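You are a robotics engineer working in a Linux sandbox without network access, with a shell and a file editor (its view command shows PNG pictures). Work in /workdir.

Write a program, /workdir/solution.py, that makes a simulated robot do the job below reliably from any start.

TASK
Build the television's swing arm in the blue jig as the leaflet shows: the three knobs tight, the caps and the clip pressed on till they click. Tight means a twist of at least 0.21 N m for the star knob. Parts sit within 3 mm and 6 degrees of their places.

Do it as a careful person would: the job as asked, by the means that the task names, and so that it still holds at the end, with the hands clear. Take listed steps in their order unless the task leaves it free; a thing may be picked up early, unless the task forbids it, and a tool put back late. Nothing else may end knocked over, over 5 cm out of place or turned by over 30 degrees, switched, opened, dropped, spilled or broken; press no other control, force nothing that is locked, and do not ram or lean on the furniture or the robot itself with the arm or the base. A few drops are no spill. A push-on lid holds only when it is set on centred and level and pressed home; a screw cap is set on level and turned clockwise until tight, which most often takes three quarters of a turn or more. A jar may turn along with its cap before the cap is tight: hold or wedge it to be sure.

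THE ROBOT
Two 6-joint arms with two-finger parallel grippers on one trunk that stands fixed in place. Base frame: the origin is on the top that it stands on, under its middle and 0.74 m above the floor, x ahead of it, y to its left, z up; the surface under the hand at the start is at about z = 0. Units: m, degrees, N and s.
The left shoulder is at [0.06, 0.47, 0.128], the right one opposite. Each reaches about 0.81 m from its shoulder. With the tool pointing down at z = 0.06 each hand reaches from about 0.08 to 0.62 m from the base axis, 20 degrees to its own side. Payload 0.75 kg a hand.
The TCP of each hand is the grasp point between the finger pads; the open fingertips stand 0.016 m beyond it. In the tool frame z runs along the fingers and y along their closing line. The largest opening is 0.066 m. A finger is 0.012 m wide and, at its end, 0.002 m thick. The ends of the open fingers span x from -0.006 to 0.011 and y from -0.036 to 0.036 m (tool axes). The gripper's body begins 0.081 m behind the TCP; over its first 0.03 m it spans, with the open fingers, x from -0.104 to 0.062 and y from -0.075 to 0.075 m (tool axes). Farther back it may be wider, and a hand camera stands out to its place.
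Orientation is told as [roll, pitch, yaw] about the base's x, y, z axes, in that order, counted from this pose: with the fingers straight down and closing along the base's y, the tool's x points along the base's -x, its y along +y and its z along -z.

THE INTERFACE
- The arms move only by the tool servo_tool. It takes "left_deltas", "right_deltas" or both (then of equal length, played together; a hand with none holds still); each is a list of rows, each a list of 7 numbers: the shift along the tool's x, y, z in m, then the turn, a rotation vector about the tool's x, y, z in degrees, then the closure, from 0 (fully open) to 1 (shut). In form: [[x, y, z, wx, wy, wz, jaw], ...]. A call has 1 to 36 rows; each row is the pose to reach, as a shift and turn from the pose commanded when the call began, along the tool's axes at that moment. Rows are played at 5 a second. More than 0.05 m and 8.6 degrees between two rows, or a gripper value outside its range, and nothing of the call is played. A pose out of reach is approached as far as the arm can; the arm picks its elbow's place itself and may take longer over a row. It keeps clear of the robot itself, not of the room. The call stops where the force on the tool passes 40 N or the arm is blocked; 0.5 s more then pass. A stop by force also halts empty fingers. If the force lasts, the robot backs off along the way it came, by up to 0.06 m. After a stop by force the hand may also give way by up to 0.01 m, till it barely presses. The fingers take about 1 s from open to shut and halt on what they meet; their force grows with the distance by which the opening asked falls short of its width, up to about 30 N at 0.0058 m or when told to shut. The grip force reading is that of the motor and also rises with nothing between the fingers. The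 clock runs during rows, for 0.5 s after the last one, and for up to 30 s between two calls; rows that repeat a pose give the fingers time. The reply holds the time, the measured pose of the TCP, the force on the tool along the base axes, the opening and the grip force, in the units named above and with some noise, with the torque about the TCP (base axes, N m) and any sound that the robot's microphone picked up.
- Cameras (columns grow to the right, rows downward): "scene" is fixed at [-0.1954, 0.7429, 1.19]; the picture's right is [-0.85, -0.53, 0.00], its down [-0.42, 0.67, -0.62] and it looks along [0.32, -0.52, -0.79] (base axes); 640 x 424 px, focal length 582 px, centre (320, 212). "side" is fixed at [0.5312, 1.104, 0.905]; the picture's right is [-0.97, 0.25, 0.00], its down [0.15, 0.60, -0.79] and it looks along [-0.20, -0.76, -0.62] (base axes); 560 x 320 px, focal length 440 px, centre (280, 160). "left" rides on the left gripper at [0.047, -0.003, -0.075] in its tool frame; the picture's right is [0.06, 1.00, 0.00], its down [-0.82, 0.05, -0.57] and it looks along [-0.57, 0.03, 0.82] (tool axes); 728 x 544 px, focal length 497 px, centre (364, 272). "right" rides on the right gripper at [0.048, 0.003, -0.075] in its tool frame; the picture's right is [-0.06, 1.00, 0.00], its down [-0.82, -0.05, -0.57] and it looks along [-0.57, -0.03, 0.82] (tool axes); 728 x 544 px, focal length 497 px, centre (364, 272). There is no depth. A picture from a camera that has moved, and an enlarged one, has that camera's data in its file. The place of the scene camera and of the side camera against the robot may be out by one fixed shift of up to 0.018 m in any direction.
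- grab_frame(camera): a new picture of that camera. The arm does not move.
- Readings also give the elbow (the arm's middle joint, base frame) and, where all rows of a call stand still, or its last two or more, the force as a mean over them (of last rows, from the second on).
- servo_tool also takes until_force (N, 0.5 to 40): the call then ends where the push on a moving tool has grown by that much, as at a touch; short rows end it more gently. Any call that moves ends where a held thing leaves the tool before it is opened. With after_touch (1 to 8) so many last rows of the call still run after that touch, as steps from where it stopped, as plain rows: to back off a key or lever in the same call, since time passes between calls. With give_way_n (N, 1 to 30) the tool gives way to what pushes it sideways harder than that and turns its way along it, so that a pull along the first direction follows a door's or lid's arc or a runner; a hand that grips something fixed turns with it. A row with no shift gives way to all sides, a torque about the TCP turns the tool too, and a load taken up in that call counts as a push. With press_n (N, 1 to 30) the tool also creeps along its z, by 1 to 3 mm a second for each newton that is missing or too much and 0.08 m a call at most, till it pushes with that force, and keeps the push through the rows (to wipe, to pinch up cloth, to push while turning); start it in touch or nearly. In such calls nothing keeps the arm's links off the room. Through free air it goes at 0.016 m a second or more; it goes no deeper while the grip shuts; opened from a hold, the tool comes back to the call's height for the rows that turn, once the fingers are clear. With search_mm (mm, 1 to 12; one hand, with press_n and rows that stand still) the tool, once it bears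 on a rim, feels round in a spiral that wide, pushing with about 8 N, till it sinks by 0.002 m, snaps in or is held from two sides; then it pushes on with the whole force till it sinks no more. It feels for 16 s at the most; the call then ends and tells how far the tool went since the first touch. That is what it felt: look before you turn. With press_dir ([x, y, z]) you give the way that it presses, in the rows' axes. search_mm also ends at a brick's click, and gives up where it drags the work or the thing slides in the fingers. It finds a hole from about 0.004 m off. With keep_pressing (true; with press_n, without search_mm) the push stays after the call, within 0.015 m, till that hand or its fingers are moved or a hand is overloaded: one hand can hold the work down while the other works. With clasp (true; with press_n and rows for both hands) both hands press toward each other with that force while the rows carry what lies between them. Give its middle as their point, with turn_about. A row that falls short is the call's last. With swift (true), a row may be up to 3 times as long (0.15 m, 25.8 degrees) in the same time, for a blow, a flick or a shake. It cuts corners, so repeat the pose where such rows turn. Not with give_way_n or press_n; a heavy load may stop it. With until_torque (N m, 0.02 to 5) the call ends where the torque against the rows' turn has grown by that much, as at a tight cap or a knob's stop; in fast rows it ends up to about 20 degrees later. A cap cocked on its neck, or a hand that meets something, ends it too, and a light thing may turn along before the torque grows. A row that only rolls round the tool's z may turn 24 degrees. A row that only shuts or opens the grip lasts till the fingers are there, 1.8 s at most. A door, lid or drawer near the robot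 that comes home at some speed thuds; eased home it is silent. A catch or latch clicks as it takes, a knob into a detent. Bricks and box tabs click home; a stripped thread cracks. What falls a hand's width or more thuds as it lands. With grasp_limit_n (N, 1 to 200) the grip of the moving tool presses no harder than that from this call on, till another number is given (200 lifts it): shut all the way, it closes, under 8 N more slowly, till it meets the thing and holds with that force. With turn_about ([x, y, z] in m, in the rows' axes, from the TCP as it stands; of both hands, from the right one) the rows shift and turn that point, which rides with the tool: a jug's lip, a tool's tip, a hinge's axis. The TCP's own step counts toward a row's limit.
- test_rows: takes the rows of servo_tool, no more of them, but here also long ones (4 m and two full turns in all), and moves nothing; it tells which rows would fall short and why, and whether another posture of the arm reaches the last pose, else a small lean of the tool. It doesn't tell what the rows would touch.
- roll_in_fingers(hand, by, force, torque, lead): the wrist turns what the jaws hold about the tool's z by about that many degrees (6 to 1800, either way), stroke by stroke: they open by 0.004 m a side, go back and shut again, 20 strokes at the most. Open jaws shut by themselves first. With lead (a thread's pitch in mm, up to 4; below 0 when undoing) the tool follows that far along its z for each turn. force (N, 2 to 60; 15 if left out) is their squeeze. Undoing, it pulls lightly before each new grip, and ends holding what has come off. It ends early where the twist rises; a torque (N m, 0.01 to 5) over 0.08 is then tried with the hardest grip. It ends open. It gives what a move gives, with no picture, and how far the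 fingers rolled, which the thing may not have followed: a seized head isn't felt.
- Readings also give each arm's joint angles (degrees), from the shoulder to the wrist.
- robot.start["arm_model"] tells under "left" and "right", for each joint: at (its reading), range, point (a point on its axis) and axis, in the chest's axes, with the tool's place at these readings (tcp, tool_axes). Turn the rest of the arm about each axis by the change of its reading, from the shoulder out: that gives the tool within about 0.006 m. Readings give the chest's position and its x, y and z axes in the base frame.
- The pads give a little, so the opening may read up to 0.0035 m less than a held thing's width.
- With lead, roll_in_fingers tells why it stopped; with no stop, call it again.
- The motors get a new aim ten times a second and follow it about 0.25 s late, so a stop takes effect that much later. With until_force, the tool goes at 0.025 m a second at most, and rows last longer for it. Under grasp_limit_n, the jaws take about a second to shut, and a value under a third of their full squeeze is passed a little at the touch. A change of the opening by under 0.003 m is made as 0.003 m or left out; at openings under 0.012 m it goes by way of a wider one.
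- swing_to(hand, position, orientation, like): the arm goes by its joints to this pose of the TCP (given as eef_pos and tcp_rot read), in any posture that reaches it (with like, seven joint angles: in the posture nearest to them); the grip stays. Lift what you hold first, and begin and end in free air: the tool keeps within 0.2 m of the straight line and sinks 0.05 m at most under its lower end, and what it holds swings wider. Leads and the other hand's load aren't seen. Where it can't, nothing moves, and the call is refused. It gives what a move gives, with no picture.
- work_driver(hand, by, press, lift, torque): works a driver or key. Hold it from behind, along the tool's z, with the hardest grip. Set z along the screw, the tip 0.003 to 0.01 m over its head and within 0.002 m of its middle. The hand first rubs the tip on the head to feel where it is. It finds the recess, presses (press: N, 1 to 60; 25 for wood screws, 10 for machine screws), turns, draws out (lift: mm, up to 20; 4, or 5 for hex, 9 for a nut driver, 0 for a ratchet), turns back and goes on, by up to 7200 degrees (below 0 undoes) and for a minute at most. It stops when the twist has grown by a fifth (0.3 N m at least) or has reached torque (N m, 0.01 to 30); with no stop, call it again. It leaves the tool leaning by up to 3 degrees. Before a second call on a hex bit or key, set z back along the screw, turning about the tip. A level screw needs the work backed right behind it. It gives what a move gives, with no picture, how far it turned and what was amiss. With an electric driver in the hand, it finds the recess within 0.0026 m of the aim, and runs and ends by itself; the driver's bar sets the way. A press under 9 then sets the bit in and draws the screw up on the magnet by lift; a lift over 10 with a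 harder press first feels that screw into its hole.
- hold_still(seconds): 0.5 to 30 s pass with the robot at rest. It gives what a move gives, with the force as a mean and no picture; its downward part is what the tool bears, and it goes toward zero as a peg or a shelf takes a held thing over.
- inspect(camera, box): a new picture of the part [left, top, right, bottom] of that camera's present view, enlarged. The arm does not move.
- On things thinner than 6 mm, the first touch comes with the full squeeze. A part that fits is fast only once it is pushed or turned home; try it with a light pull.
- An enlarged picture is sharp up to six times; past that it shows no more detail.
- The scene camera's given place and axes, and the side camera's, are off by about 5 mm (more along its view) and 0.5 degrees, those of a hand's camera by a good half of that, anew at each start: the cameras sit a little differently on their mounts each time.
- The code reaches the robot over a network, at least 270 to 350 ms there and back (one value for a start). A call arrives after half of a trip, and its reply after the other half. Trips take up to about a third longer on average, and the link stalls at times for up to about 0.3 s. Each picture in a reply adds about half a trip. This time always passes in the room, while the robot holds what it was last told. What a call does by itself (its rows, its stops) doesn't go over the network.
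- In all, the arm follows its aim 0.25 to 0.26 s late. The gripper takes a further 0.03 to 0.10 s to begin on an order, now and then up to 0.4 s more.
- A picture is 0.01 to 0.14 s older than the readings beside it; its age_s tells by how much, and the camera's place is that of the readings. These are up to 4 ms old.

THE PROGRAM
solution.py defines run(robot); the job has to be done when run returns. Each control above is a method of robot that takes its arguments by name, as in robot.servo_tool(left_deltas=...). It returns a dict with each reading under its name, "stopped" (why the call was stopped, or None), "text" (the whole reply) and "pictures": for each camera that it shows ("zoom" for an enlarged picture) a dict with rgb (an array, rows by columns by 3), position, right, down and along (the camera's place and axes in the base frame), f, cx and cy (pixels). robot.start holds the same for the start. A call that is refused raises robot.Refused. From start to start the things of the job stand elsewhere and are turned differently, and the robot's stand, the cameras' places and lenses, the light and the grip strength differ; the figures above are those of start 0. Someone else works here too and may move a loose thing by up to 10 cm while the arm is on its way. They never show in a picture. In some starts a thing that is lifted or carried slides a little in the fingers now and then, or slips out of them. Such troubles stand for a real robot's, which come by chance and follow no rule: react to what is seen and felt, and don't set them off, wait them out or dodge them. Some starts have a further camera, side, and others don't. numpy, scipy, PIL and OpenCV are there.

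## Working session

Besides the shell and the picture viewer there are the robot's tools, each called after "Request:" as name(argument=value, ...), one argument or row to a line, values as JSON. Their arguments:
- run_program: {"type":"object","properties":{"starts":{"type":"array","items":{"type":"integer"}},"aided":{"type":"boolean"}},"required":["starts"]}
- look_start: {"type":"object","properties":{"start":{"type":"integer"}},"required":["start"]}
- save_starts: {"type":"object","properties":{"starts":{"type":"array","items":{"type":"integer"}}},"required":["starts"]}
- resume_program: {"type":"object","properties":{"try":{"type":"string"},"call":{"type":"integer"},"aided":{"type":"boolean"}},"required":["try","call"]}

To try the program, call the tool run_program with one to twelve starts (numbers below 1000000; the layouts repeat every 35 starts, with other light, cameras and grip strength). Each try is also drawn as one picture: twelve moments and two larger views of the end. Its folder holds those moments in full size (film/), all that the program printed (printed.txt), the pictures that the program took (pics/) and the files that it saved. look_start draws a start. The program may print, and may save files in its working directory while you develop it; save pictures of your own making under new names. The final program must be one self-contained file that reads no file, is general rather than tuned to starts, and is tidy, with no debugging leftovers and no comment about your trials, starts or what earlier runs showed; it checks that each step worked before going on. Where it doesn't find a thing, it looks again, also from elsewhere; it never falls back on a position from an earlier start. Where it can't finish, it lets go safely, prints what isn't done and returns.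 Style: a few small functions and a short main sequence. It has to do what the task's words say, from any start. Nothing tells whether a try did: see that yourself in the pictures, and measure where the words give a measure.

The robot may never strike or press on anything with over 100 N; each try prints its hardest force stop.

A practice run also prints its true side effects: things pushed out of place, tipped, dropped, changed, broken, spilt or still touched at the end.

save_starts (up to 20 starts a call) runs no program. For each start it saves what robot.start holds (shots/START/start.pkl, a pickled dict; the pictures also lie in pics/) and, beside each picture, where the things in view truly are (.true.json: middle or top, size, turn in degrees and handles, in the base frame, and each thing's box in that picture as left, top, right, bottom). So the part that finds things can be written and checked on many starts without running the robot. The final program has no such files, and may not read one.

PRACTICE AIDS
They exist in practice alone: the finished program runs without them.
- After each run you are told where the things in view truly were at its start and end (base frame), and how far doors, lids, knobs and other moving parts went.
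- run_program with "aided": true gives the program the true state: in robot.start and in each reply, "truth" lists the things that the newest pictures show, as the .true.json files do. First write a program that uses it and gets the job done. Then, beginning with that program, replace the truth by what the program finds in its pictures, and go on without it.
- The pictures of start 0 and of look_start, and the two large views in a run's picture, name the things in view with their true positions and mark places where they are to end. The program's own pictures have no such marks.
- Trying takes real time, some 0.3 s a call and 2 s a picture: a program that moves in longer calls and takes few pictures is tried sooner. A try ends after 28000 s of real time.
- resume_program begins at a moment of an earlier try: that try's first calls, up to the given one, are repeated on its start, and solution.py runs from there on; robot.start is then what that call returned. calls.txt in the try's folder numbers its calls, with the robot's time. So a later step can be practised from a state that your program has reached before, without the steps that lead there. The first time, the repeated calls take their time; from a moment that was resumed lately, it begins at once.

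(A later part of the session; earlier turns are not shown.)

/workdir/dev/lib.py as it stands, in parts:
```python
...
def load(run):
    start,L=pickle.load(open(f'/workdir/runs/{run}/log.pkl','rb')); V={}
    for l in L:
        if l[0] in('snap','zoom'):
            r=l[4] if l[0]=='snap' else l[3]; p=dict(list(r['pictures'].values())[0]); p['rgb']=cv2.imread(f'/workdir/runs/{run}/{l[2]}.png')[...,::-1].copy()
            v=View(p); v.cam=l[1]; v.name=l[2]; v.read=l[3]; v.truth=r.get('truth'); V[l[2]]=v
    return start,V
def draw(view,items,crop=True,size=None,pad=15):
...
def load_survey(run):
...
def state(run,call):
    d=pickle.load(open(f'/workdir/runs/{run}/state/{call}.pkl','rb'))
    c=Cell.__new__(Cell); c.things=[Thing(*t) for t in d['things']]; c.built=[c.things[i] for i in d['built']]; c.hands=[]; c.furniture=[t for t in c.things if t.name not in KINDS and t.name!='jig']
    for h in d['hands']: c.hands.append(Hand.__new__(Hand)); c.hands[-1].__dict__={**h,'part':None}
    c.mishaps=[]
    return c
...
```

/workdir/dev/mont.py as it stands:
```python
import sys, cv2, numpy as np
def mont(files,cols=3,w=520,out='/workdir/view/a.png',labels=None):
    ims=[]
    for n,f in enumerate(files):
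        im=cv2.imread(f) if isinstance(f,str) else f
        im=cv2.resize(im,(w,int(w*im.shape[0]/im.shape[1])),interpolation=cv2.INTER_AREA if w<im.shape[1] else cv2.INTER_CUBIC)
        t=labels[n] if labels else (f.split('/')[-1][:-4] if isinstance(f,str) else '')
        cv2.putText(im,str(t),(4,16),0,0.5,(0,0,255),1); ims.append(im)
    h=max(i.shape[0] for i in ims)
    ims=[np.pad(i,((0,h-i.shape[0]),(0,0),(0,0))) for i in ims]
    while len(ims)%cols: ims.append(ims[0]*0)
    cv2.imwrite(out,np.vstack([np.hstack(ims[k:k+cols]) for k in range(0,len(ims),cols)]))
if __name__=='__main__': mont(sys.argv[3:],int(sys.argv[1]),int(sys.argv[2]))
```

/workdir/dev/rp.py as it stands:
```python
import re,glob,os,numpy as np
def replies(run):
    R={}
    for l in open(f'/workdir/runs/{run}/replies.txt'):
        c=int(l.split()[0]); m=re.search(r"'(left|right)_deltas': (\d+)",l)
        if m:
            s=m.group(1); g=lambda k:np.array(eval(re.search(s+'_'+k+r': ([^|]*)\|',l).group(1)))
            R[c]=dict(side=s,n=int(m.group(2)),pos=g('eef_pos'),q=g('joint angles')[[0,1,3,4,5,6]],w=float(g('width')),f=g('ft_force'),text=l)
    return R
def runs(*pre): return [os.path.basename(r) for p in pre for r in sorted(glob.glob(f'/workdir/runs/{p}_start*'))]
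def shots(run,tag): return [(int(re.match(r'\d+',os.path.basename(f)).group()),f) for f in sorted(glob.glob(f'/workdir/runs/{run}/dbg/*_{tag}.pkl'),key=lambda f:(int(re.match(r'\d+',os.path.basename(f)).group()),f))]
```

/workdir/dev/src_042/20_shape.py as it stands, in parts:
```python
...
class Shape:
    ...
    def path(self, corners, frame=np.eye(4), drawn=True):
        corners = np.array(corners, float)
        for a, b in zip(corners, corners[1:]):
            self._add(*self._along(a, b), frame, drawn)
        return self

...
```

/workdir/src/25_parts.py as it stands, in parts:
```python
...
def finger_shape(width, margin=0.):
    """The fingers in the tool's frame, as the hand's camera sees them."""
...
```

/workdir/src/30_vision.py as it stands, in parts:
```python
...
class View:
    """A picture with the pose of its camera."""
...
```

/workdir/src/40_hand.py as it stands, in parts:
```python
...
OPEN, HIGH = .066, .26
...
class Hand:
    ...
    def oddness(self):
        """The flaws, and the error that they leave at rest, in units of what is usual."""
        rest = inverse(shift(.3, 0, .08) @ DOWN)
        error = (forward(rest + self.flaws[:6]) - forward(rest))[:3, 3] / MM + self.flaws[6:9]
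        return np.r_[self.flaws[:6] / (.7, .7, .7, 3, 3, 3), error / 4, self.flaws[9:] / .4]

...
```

View /workdir/view/a.png

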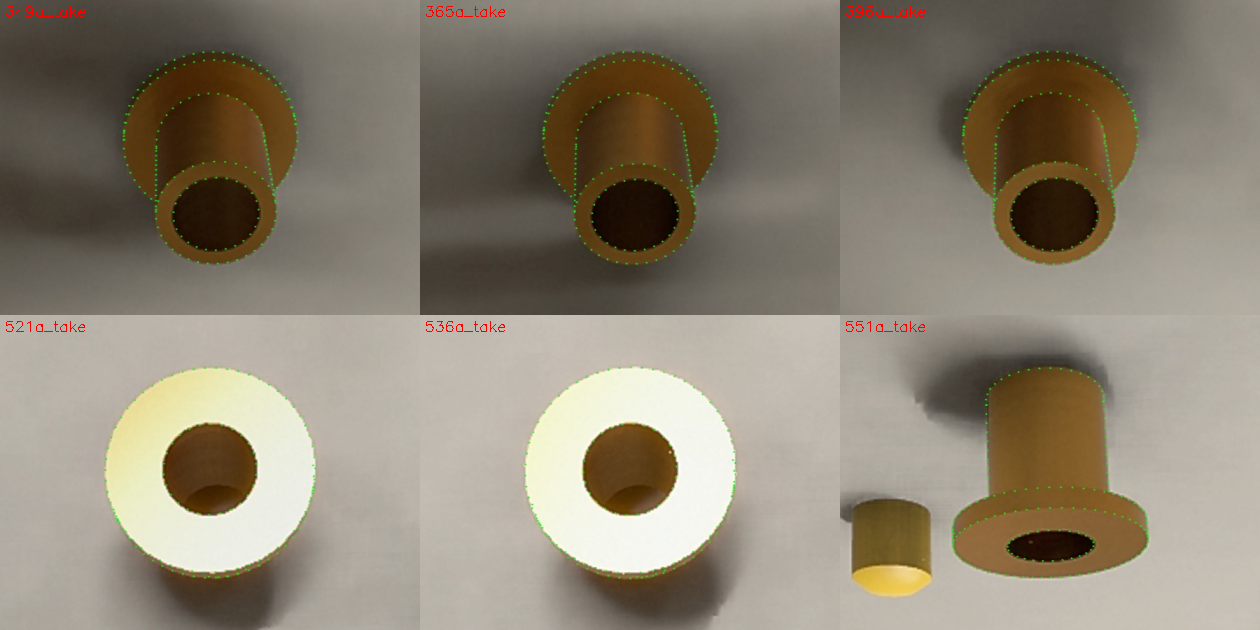

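```bash
cd /workdir; cat > /tmp/x1.py <<'E'
from lib import *
from rp import *
out={}
for run in runs('031','033','041','042','043')[int(sys.argv[1])::2]:
    hands,V,truth=load_survey(run); c=state(run,min(int(os.path.basename(f)[:-4]) for f in glob.glob(f'/workdir/runs/{run}/state/*')))
    for h,k in zip(hands,c.hands):
        rgb=np.exp(sum(np.log(v.rgb+np.float32(30)) for v in V[h])/len(V[h]))-30
        out[run,h.side]=dict(rgb=rgb.astype(np.float16),mount=k.mount,eye=k.eye,flaws=k.flaws,f=k.first_view['f'],odd=k.oddness()[6:9]*4)
pickle.dump(out,open(f'/tmp/eye{sys.argv[1]}.pkl','wb'))
E
dev/py /tmp/x1.py 0 & dev/py /tmp/x1.py 1; wait
cat > /tmp/x2.py <<'E'
from lib import *
D={**pickle.load(open('/tmp/eye0.pkl','rb')),**pickle.load(open('/tmp/eye1.pkl','rb'))}
X=np.array([[*(d['eye']-d['mount'])[:3,3]*1e3,*d['odd'],d['f'],*d['eye'][:3,3]*1e3] for d in D.values()])
print(X.mean(0).round(1),X.std(0).round(1),sep='\n'); print(np.corrcoef(X.T)[2].round(2))
for k,x in zip(D,X):
    if abs(x[2]-np.median(X[:,2]))>4.5 or abs(x[5])>5 or k[0][-3:] in('147','119','165'): print(k,x.round(1))
def mv(d):
    v=View(dict(rgb=d['rgb'].astype(np.float32),f=d['f'],cx=364,cy=272,position=(0,0,0),right=(1,0,0),down=(0,1,0),along=(0,0,1))); v.pose=d['eye']; return v
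ims=[draw(mv(D[k]),[(finger_shape(OPEN),np.eye(4))],False,728)[100:] for k in(('043_start147','right'),('042_start119','right'),('043_start147','left'),('043_start165','right'))]
cv2.imwrite('/workdir/view/a.png',np.vstack([np.hstack(ims[:2]),np.hstack(ims[2:])]))
E
dev/py /tmp/x2.py
```

```text
[  0.9   0.   -0.6   0.    0.   -0.4 497.   48.5   0.  -76. ]
[2.2 1.8 3.2 1.3 1.6 1.5 0.  2.1 3.7 3.1]
[-0.57 -0.11  1.    0.04 -0.13  0.22   nan -0.53  0.15  0.98]
('031_start30', 'left') [  4.2  -0.2  -6.9  -0.8   4.1  -2.  497.   51.4  -3.7 -82.1]
('031_start30', 'right') [ -2.7   1.7   5.1   0.8  -4.1  -0.7 497.   45.3   5.5 -70.5]
('031_start33', 'left') [  6.2   1.9  -5.   -0.4   1.1  -2.  497.   53.2  -1.9 -80.6]
('033_start38', 'left') [  6.5   0.6  -5.7   1.   -0.3  -0.3 497.   53.4  -3.  -81.1]
('033_start40', 'right') [  3.9  -0.2  -5.3   1.4   0.8  -0.6 497.   52.1   3.6 -80.8]
('033_start52', 'left') [ -0.6   2.1   5.5  -0.4   0.4  -2.2 497.   46.6  -1.6 -69.8]
('033_start66', 'left') [  3.1  -2.   -4.8  -0.3   3.3  -4.5 497.   50.2  -5.8 -80.4]
('033_start66', 'right') [ -0.6  -0.1   4.5   0.3  -3.3  -1.  497.   47.5   3.4 -71.4]
('041_start89', 'right') [ -0.5  -1.2   4.6  -0.3  -0.6  -0.6 497.   47.4   2.6 -71.2]
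('042_start105', 'right') [  3.4   0.1  -8.1   1.2   0.6  -0.7 497.   51.2   4.2 -83.4]
('043_start140', 'left') [ -0.9  -1.5   4.6  -1.3  -0.6  -1.8 497.   46.4  -5.3 -71. ]
('043_start154', 'left') [  2.    3.1  -6.2  -0.1   0.8  -1.6 497.   49.2  -0.5 -81.4]
('031_start16', 'left') [  1.1   0.   -5.8  -0.1  -1.8   0.1 497.   48.3  -4.  -81. ]
('031_start6', 'left') [  3.    0.3  -6.6  -0.4  -1.7   1.4 497.   50.   -3.6 -82. ]
('033_start39', 'right') [  3.7   0.6  -5.4   1.4   0.9   1.6 497.   51.6   4.1 -80.7]
('033_start47', 'left') [  1.8   0.   -5.7   1.1  -0.8  -2.3 497.   48.8  -4.  -81.2]
('033_start61', 'left') [ -1.4  -1.1   4.9   0.9  -1.8   0.8 497.   45.9  -5.1 -70.3]
('042_start119', 'left') [ -1.3  -3.2  -2.6  -0.    0.6  -1.5 497.   45.8  -7.  -77.9]
('042_start119', 'right') [ -1.6  -0.2   9.6   0.   -0.6   2.1 497.   47.6   2.1 -69.8]
('042_start121', 'left') [  1.9   3.1  -4.8  -0.1  -1.8  -1.1 497.   49.2  -0.3 -80. ]
('043_start141', 'right') [  1.3   1.7   4.5   1.7  -1.2   0.9 497.   49.2   5.4 -70.8]
('043_start147', 'left') [  4.5   1.2  -4.9  -0.4  -1.6  -1.6 497.   51.4  -2.8 -80.3]
('043_start147', 'right') [  0.4  -1.9   6.8   0.4   1.6   6.6 497.   48.3   2.3 -68.9]
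('043_start165', 'left') [ -1.5   0.9   2.7  -1.8  -0.4  -1.8 497.   45.6  -2.6 -72.8]
('043_start165', 'right') [  0.   -0.7   4.9   1.8   0.4   1.1 497.   47.9   2.8 -70.7]
('043_start173', 'left') [ -1.9   0.3   4.5  -0.5   1.2  -2.3 497.   45.1  -3.3 -70.7]
numpy/lib/_function_base_impl.py:3065: RuntimeWarning: invalid value encountered in divide
  c /= stddev[:, None]
numpy/lib/_function_base_impl.py:3066: RuntimeWarning: invalid value encountered in divide
  c /= stddev[None, :]
```

View /workdir/view/a.png

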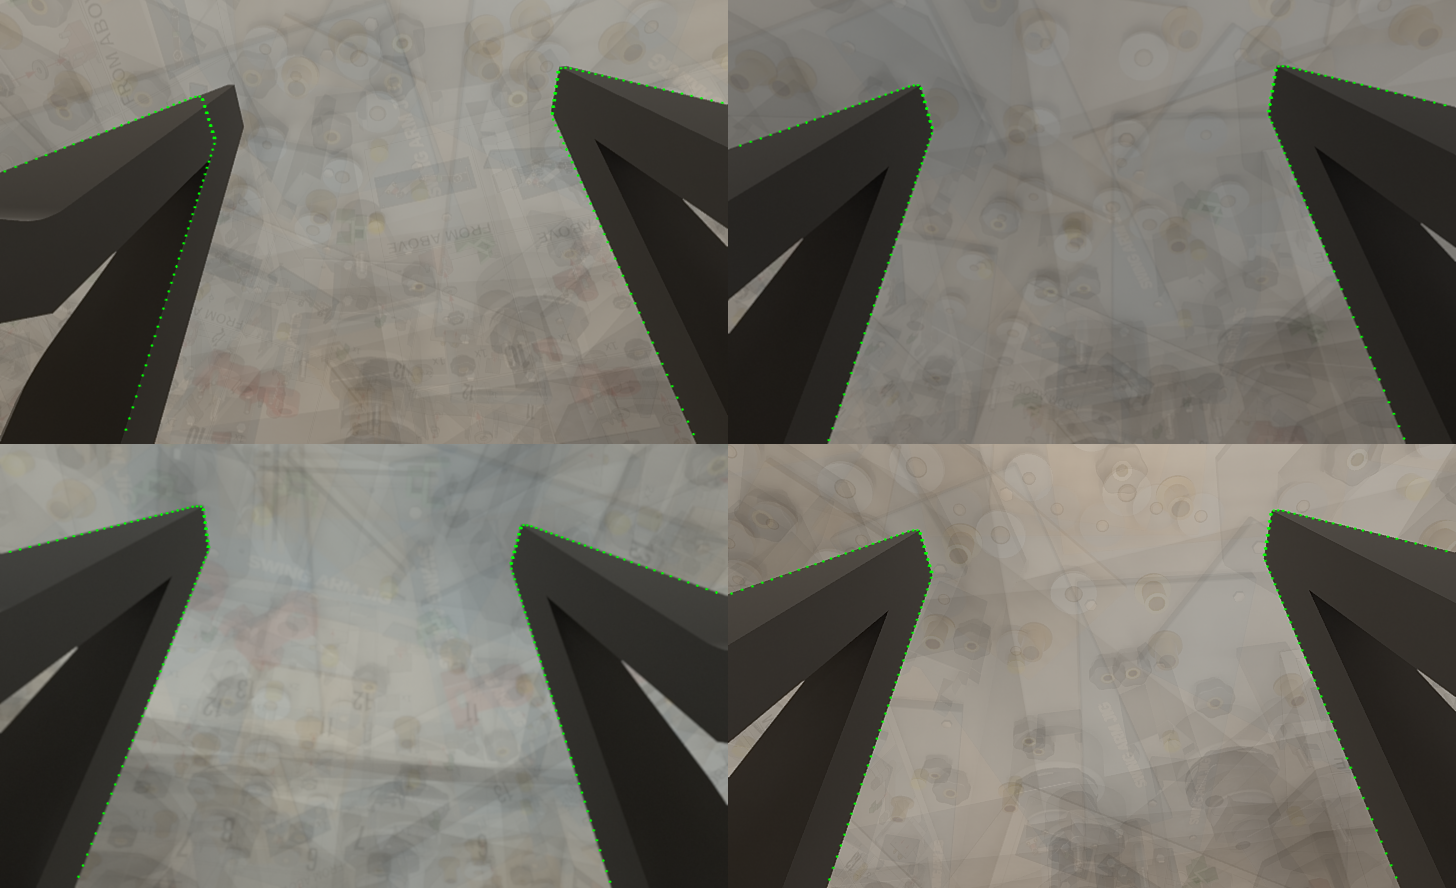

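```bash
cd /workdir && wc -l src/* && cat src/40_hand* src/50_cal*
```

```text
  104 src/10_geom.py
  140 src/20_shape.py
  162 src/25_parts.py
  178 src/30_vision.py
  244 src/40_hand.py
   85 src/50_calibrate.py
  168 src/55_search.py
  248 src/60_cell.py
  141 src/70_handle.py
  367 src/80_build.py
 1837 total
# ---------------------------------------------------------------- the arms

DOWN = turn(y=180)
TIP, PAD = at(4, 0, 15.5), at(2.5, 0, 10.5)
OPEN, HIGH = .066, .26
UPPER_ARM, FOREARM, WRIST = (.05955, .3), .3, .1997
JOINT_RANGE = np.array([[-140, -75, 22, -165, 12, -170], [140, 66, 160, 165, 122, 170]])
TRAIL = np.array([[.17, 1.5, .35, .2, .7, .15], [-.17, .1, -.55, -.2, .1, -.15]])  # turning back, turning on
JOINT_STEP = np.array([5., 3.5, 5., 8., 8., 8.])


def joint_range(joints):
    """The joints' ranges at this turn of the waist. The upper arm must not lean far out sideways, where a wall may be."""
    least, most = JOINT_RANGE.astype(float)
    least[1] = -np.degrees(np.arcsin(.31 / max(abs(np.sin(np.radians(joints[0]))), .32)))
    return least, most


def forward(joints):
    """The tool's pose from the shoulder."""
    waist, shoulder, elbow, roll, bend, twist = joints
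    return (turn(z=waist) @ turn(y=shoulder) @ shift(UPPER_ARM[0], 0, UPPER_ARM[1]) @ turn(y=elbow - 90)
            @ shift(FOREARM) @ turn(x=roll) @ turn(y=bend) @ turn(x=twist) @ shift(WRIST) @ turn(y=90))


def inverse(pose):
    """The joint angles for a tool pose from the shoulder; out of reach, the elbow comes out straight."""
    wrist = pose[:3, 3] - WRIST * pose[:3, 2]
    upper, crank, span = np.hypot(*UPPER_ARM), np.arctan2(*UPPER_ARM), norm(wrist)
    spread = np.arccos(np.clip([(upper ** 2 + span ** 2 - FOREARM ** 2) / (2 * upper * span),
                                (upper ** 2 + FOREARM ** 2 - span ** 2) / (2 * upper * FOREARM)], -1, 1))
    waist, shoulder, elbow = np.degrees([np.arctan2(wrist[1], wrist[0]),
                                         np.arctan2(norm(wrist[:2]), wrist[2]) - spread[0] - crank,
                                         np.pi - spread[1] + crank])
    rest = turn(y=90 - shoulder - elbow) @ turn(z=-waist) @ pose
    return np.r_[waist, shoulder, elbow, np.degrees([np.arctan2(rest[1, 2], -rest[2, 2]),
                                                     np.arccos(np.clip(rest[0, 2], -1, 1)),
                                                     np.arctan2(rest[0, 1], -rest[0, 0])])]


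class Hand:
    """One arm. Poses are true ones: the readings put right by the arm's flaws."""

    def __init__(self, robot, side):
        self.robot, self.side = robot, side
        self.shoulder = np.add(robot.start["chest position"], robot.start["arm_model"][side]["point"][1])
        self.flaws, self.cast = np.zeros(12), np.ones(3)
        self.home = shift(.3, self.shoulder[1] * .95, HIGH) @ DOWN
        self.part = self.held = self.gripped = None
        self.opening, self.sounds = OPEN, ""
        self.note(robot.start)
        self.aim = self.joints - (0, 0, 0, 0, .4, 0)
        self.first_view = View(robot.grab_frame(camera=side)["pictures"][side])
        self.eye = self.mount = inv(shift(*self.shoulder) @ forward(self.joints)) @ self.first_view.pose

    def note(self, reply):
        pose = shift(*(reply[self.side + "_eef_pos"] - self.shoulder))
        pose[:3, :3] = Rotation.from_euler("xyz", reply[self.side + "_tcp_rot"], degrees=True).as_matrix()
        self.joints, self.width = inverse(pose @ DOWN), reply[self.side + "_width"]
        self.force, self.twist = np.array(reply[self.side + "_ft_force"]), reply[self.side + "_moment"][2]
        self.sounds += reply["text"].partition("heard:")[2].partition("\n")[0]
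        return reply

    def pose_at(self, joints):
        return shift(*(self.shoulder + self.flaws[6:9] * MM)) @ forward(joints + self.flaws[:6])

    def joints_for(self, pose):
        return inverse(shift(*-(self.shoulder + self.flaws[6:9] * MM)) @ pose) - self.flaws[:6]

    @property
    def pose(self):
        return self.pose_at(self.joints)

    @property
    def away(self):
        return norm(gap(self.pose, self.home)[:3]) > .05

    def oddness(self):
        """The flaws, and the error that they leave at rest, in units of what is usual."""
        rest = inverse(shift(.3, 0, .08) @ DOWN)
        error = (forward(rest + self.flaws[:6]) - forward(rest))[:3, 3] / MM + self.flaws[6:9]
        return np.r_[self.flaws[:6] / (.7, .7, .7, 3, 3, 3), error / 4, self.flaws[9:] / .4]

    def leeway(self, pose):
        """The degrees left to the nearest joint limit at this pose; below zero it is out of reach."""
        joints = self.joints_for(pose)
        least, most = joint_range(joints)
        return min((joints - least).min(), (most - joints).min())

    def nearest(self, pose):
        """What comes of the pose when the joints keep to their ranges."""
        joints = self.joints_for(pose)
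        return self.pose_at(np.clip(joints, *joint_range(joints)))

    def raised(self, pose, height):
        """The joint angles that lift the pose to the height, drawn in and tipped as far as their ranges ask."""
        inward, start = unit((self.shoulder - pose[:3, 3]) * (1, 1, 0)), self.joints_for(pose)
        least, _, most = np.sort([*joint_range(start), start], 0)
        ways = (self.joints_for(shift(*(UP * max(height - pose[2, 3], 0) + inward * pull)) @ pose) for pull in np.arange(0, .2, .003))
        return np.clip(next((joints for joints in ways if joints[2] >= least[2]), start), least, most)

    def ascent(self, pose, height):
        """The joint angles of the way from the pose up to the height."""
        return [self.raised(pose, level) for level in (*np.arange(pose[2, 3], height - .005, .015), height)]

    def rise(self, depth):
        return self.follow(self.ascent(self.pose, self.pose[2, 3] + depth), .5)

    def look(self):
        view = View(self.robot.grab_frame(camera=self.side)["pictures"][self.side])
        view.joints = self.joints = inverse(shift(*-self.shoulder) @ view.pose @ inv(self.mount))
        view.hand, view.fingers = self, finger_shape(self.width, .8)
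        return self.placed(view)

    def preview(self, pose):
        """A view that tells what would be in sight with the hand at this pose."""
        view = copy.copy(self.first_view)
        view.joints, view.fingers = self.joints_for(pose), finger_shape(self.width, 3)
        return self.placed(view)

    def placed(self, view):
        """Gives a picture of this hand the camera pose that is now believed in."""
        tool = self.pose_at(view.joints)
        view.pose, view.screens = tool @ turn(*self.flaws[9:]) @ self.eye, [Thing("fingers", tool, view.fingers)]
        return view

    def play(self, aims, **options):
        """One call of servo_tool through these joint angles."""
        back = inv(forward(self.aim))
        rows = [[*gap(np.eye(4), back @ forward(aim)).tolist(), float(1 - self.opening / OPEN)] for aim in aims]
        try:
            reply = self.note(self.robot.servo_tool(**{self.side + "_deltas": rows}, **options))
        except self.robot.Refused as refusal:
            raise Trouble(f"a move was refused ({refusal})") from refusal
        self.aim = self.joints if reply["stopped"] else aims[-1]
        if self.part:
            self.part.move_to(self.pose @ self.held)
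            if "left the tool" in reply["text"] or self.width < self.gripped - .006:
                thing, self.part = self.part, None
                raise Lost(thing)
        return reply

    def line(self, start, goal):
        count = int(max(abs(gap(start, goal)) / ([.015] * 3 + [5] * 3))) + 1
        return [self.joints_for(nudged(start, gap(start, goal) * k / count)) for k in range(1, count + 1)]

    def rows_along(self, route, pace, trail):
        """Aims that lead through the route's joint angles, easing in and out, and ahead of the joints' friction."""
        route = np.array([self.joints, *route])
        leads = [self.aim - self.joints]
        for step in np.diff(route, axis=0):
            share = np.minimum(abs(step) / .3, 1)
            leads.append(leads[-1] * (1 - share) - share * np.where(step > 0, trail[1], trail[0]))
        aims = route + leads
        poses = [forward(aim) for aim in aims]
        steps = np.array([gap(a, b) for a, b in zip(poses, poses[1:])])
        cost = np.c_[abs(np.diff(aims, axis=0)) / JOINT_STEP, norm(steps[:, :3], axis=1) / .042,
                     norm(steps[:, 3:], axis=1) / 7.8].max(1) + 1e-6
        ease = np.arange(int(cost.sum() / pace + min(2.9, 1 + cost.sum() / pace))) + 1
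        speeds = np.minimum(np.minimum(ease, ease[::-1]), 2.5)
        marks = np.cumsum(speeds) / speeds.sum() * cost.sum()
        return np.array([np.interp(marks, np.r_[0, np.cumsum(cost)], column) for column in aims.T]).T, leads[-1]

    def follow(self, route, pace=1., free=True, tries=3):
        """Goes through the route; tells whether no stop came. A free move also shows where the aim truly lies."""
        trail = TRAIL.copy()
        trail[0, 1] += np.interp(norm(forward(route[-1])[:2, 3]), (.47, .55), (0, .3))
        aims, lead = self.rows_along(route, pace, trail)
        for row in range(0, len(aims), 21):
            stop = self.play(aims[row:row + 21])["stopped"]
            if stop:  # A stretched arm's friction can pass for a push.
                rest = route[np.argmin(norm(route - self.joints, axis=1)):]
                return tries > 1 and "force" in stop and self.joints[2] < 55 and self.follow(rest, pace * .7, free, tries - 1)
        if free:
            trailing = np.isclose(-lead, trail, atol=.02).any(0) & (pace < .3)
            self.aim = np.where(trailing, self.joints + lead, np.clip(self.aim, *(self.joints - trail)))
        return True

    def swing(self, goal):
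        """Goes to the pose by the joints."""
        if not any(self.follow(np.linspace(self.joints, self.joints_for(goal), 13)[1:], pace) for pace in (1, .5, .3)):
            raise Trouble(f"the {self.side} arm is held up")

    def glide(self, goal, free=True):
        """Goes straight and slowly to the pose."""
        if self.leeway(goal) < -4:
            raise Trouble(f"the {self.side} hand does not reach")
        return self.follow(self.line(self.pose, goal), .2, free)

    def nod(self, depth):
        """The turn of the shoulder that sinks the hand by the depth. It moves in jerks, so it does best alone."""
        return np.eye(6)[1] * np.degrees(depth / norm(self.pose[:2, 3] - self.shoulder[:2]))

    def dip(self, height):
        """Sinks to the height, if it is above it and bears on nothing; tells whether no stop came."""
        return all(self.pose[2, 3] < height + MM or self.force[2] > 13
                   or self.follow([self.joints + self.nod(self.pose[2, 3] - height)], .2) for _ in range(3))

    def descend(self, goal, heights, allowed=1.5 * MM):
        """Comes down to the pose in stages, each of which makes up for the last one's miss; tells whether it got there."""
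        top = shift(z=-heights[-1]) @ self.pose_at(self.joints_for(goal) - self.nod(heights[-1]))
        if not all(self.glide(shift(z=height) @ top) for height in heights):
            return False
        LOG('  stage', g6(top, self.pose))  #D
        for growth in (1, 1.5):
            miss = gap(top, self.pose)
            if norm(miss[:2]) > allowed * growth and miss[2] > 2 * MM:
                self.glide(shift(*.3 * miss[:2], min(miss[2], heights[-1])) @ top)
                LOG('  again', g6(top, self.pose))  #D
        miss = gap(top, self.pose)
        return norm(miss[:2]) < allowed + 4 * MM and miss[2] < heights[-1] + .01 and self.dip(goal[2, 3])

    def wiggle(self, depth):
        """Sinks by the depth while the wrist makes small circles."""
        shares = np.linspace(0, 1, 31)[1:, None]
        aims = self.aim + shares * self.nod(depth)
        aims[:, 3:5] += np.tile(circle(5)[:, :2], (6, 1)) * np.degrees(.0028 / WRIST) * np.minimum(.4 + .7 * shares, 7 - 7 * shares)
        self.play(aims)

    def lower(self, depth, force):
        """Goes straight down by the depth, or until it bears with about that force."""
        aims = [inverse(shift(z=-down) @ forward(self.aim)) for down in np.linspace(0, depth, int(abs(depth) / .004) + 2)]
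        self.play(aims[1:], until_force=force)

    def press(self, force, seconds=2., **options):
        """Pushes straight down. A last small step ends in a stop, which takes the push off."""
        direction = -forward(self.aim)[2, :3]
        reply = self.play([self.aim] * int(5 * seconds), press_n=force, press_dir=direction.tolist(), **options)
        LOG('  pressed', self.pose[:3, 3] * 1000, self.force, reply.get(self.side + '_mean force'))  #D
        for _ in range(4):
            if not reply["stopped"]:
                reply = self.play([inverse(shift(z=-.003) @ forward(self.aim))], until_force=.5)
                LOG('  eased', self.pose[:3, 3] * 1000, self.force)  #D

    def roll(self, angle, step=20., **options):
        """Turns the hand clockwise about its own axis. Gives the reply."""
        return self.play(np.linspace(self.aim, self.aim + (0, 0, 0, 0, 0, angle), int(abs(angle) / step) + 2)[1:], **options)

    def set_jaws(self, opening, **options):
        self.opening = min(max(opening, 0.), OPEN)
        self.play([self.aim], **options)
        return self.width


# ---------------------------------------------------------------- getting to know the arms

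SURVEY = [(.30, 0, 0), (.30, -15, 60), (.22, -15, 120), (.32, -15, 110), (.38, -45, 60), (.46, -50, 60),
          (.38, -60, 25), (.46, -72, 0), (.46, -42, -50), (.46, -45, -120), (.22, -5, -120), (.22, -45, -60)]


def survey(hand, aside=0):
    """Pictures of the hand's side of the bench from high up."""
    side, views = np.sign(hand.shoulder[1]), []
    for reach, bearing, twist in SURVEY:
        goal = shift(*hand.shoulder[:2], HIGH) @ turn(z=side * bearing) @ shift(reach) @ turn(z=side * twist + aside)
        hand.swing(goal @ DOWN)
        views.append(hand.look())
    return views


def find_eye(hand, views):
    """Sets the camera's place on the hand by the open fingers, which stand out in the mean of the views,
    and its colour cast by the grey bench."""
    mean = copy.copy(views[0])
    mean.rgb = np.exp(sum(np.log(view.rgb + np.float32(30)) for view in views) / len(views)) - 30
    mean.pose, mean.screens = hand.mount, []
    fingers = finger_shape(OPEN)
    starts = [hand.mount @ at(*step) @ inv(hand.mount) for step in itertools.product((-3, 3), (-3, 3), (-10, 0, 10))]
    fits = [fit([mean], fingers, start, (20, 20, 20, .3, .3, .3), 18, TIP) for start in starts]
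    hand.eye = inv(max(fits, key=second)[0]) @ hand.mount
    tones = np.log(np.concatenate([view.rgb[:150:6, ::6].reshape(-1, 3) for view in views]) + 1.)
    tones = tones[(tones.min(1) > 4.3) & (tones.max(1) < 5.4)]
    tints = tones - tones.mean(1, keepdims=True)
    hand.cast = np.exp(np.median(tints[norm(tints - np.median(tints, 0), axis=1) < .12], 0))


def guess_jig(views):
    """The two ways in which the jig may lie on the large blue patch before the robot."""
    grid = np.mgrid[100:550:6, -420:420:6, 11:12].T[0] * MM
    votes = np.zeros(grid.shape[:2])
    for view in views:
        seen = view.shows(grid)
        votes[seen] += view.has("blue", grid[seen]) - .5
    labels, count = ndimage.label(ndimage.binary_opening(votes > 0, iterations=3))
    if not count:
        raise Trouble("the jig is not in sight")
    patch = grid[labels == np.bincount(labels[labels > 0]).argmax()]
    middle, (length, breadth), yaw = cv2.minAreaRect(patch[:, :2].astype(np.float32) / MM)
    return [at(*middle, 0, yaw + 90 * (length < breadth) + flip) @ at(-130, 13) for flip in (0, 180)]


def sighting(view, shape, pose, doubt):
    """Where a large shape seems to be, from a camera that may be off by so many degrees; with a score."""
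    yaws = np.arange(-(doubt // 2), doubt // 2 + 1) * 2.5
    start, _ = max((slide(view, shape, pose @ turn(z=yaw), .012 * doubt) for yaw in yaws), key=second)
    return fit([view], shape, start, np.array([4, 4, 4, .8, .8, .8]) * doubt, 3 + 2.5 * doubt)


def calibrate(hands, views, jig, sightings):
    """Sets the flaws of both arms so that their sightings of the jig agree. Gives the jig's pose."""
    traces = []
    for view, (pose, score) in zip(views, sightings):
        points, tangents = view.lines(SHAPES["jig"], pose)
        if score > .45 and len(points) > 150:
            every = len(points) // 50
            traces.append((view, points[::every], *view.trace((points[::every], tangents[::every]), pose)))
    if any(sum(view.hand is hand for view, *_ in traces) < 2 for hand in hands):
        raise Trouble("the jig is not seen well")

    def errors(values):
        for hand, flaws in zip(hands, values[3:].reshape(2, -1)):
            hand.flaws = flaws
        return np.concatenate([hand.oddness() for hand in hands] + [
            np.arcsinh(((view.hand.placed(view).project(carry(jig @ at(*values[:2], 0, values[2]), points))
                         - pixels) * normals).sum(1) / 3) / 1.5 for view, points, pixels, normals in traces])

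    values = least_squares(errors, np.r_[0, 0, 0, hands[0].flaws, hands[1].flaws], ftol=1e-3).x
    errors(values)
    for view in views:
        view.hand.placed(view)
    return jig @ at(*values[:2], 0, values[2])


def find_jig(hands, views):
    ways = [(jig, [sighting(view, SHAPES["jig"], jig, 4) for view in views]) for jig in guess_jig(views)]
    jig = calibrate(hands, views, *max(ways, key=lambda way: sum(map(second, way[1]))))
    return calibrate(hands, views, jig, [sighting(view, SHAPES["jig"], jig, 1) for view in views])
```

```bash
cd /workdir && cat /tmp/x1.py; echo ------; cat /tmp/x2.py; ls -la /tmp/eye*.pkl; cat dev/build.sh
```

```text
from lib import *
from rp import *
out={}
for run in runs('031','033','041','042','043')[int(sys.argv[1])::2]:
    hands,V,truth=load_survey(run); c=state(run,min(int(os.path.basename(f)[:-4]) for f in glob.glob(f'/workdir/runs/{run}/state/*')))
    for h,k in zip(hands,c.hands):
        rgb=np.exp(sum(np.log(v.rgb+np.float32(30)) for v in V[h])/len(V[h]))-30
        out[run,h.side]=dict(rgb=rgb.astype(np.float16),mount=k.mount,eye=k.eye,flaws=k.flaws,f=k.first_view['f'],odd=k.oddness()[6:9]*4)
pickle.dump(out,open(f'/tmp/eye{sys.argv[1]}.pkl','wb'))
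------
from lib import *
D={**pickle.load(open('/tmp/eye0.pkl','rb')),**pickle.load(open('/tmp/eye1.pkl','rb'))}
X=np.array([[*(d['eye']-d['mount'])[:3,3]*1e3,*d['odd'],d['f'],*d['eye'][:3,3]*1e3] for d in D.values()])
print(X.mean(0).round(1),X.std(0).round(1),sep='\n'); print(np.corrcoef(X.T)[2].round(2))
for k,x in zip(D,X):
    if abs(x[2]-np.median(X[:,2]))>4.5 or abs(x[5])>5 or k[0][-3:] in('147','119','165'): print(k,x.round(1))
def mv(d):
    v=View(dict(rgb=d['rgb'].astype(np.float32),f=d['f'],cx=364,cy=272,position=(0,0,0),right=(1,0,0),down=(0,1,0),along=(0,0,1))); v.pose=d['eye']; return v
ims=[draw(mv(D[k]),[(finger_shape(OPEN),np.eye(4))],False,728)[100:] for k in(('043_start147','right'),('042_start119','right'),('043_start147','left'),('043_start165','right'))]
cv2.imwrite('/workdir/view/a.png',np.vstack([np.hstack(ims[:2]),np.hstack(ims[2:])]))
-rw-r--r-- 1 agent agent 142608631 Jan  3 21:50 /tmp/eye0.pkl
-rw-r--r-- 1 agent agent 142608631 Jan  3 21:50 /tmp/eye1.pkl
#!/bin/bash
# build.sh [extra files...]  -> solution.py (debug) ; build.sh final -> stripped
cd /workdir
if [ "$1" = final ]; then cat src/*.py | grep -v '#D$' > solution.py; else cat src/*.py dev/debug.py "$@" > solution.py; fi
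python3 -c "import runpy;runpy.run_path('solution.py')"
```

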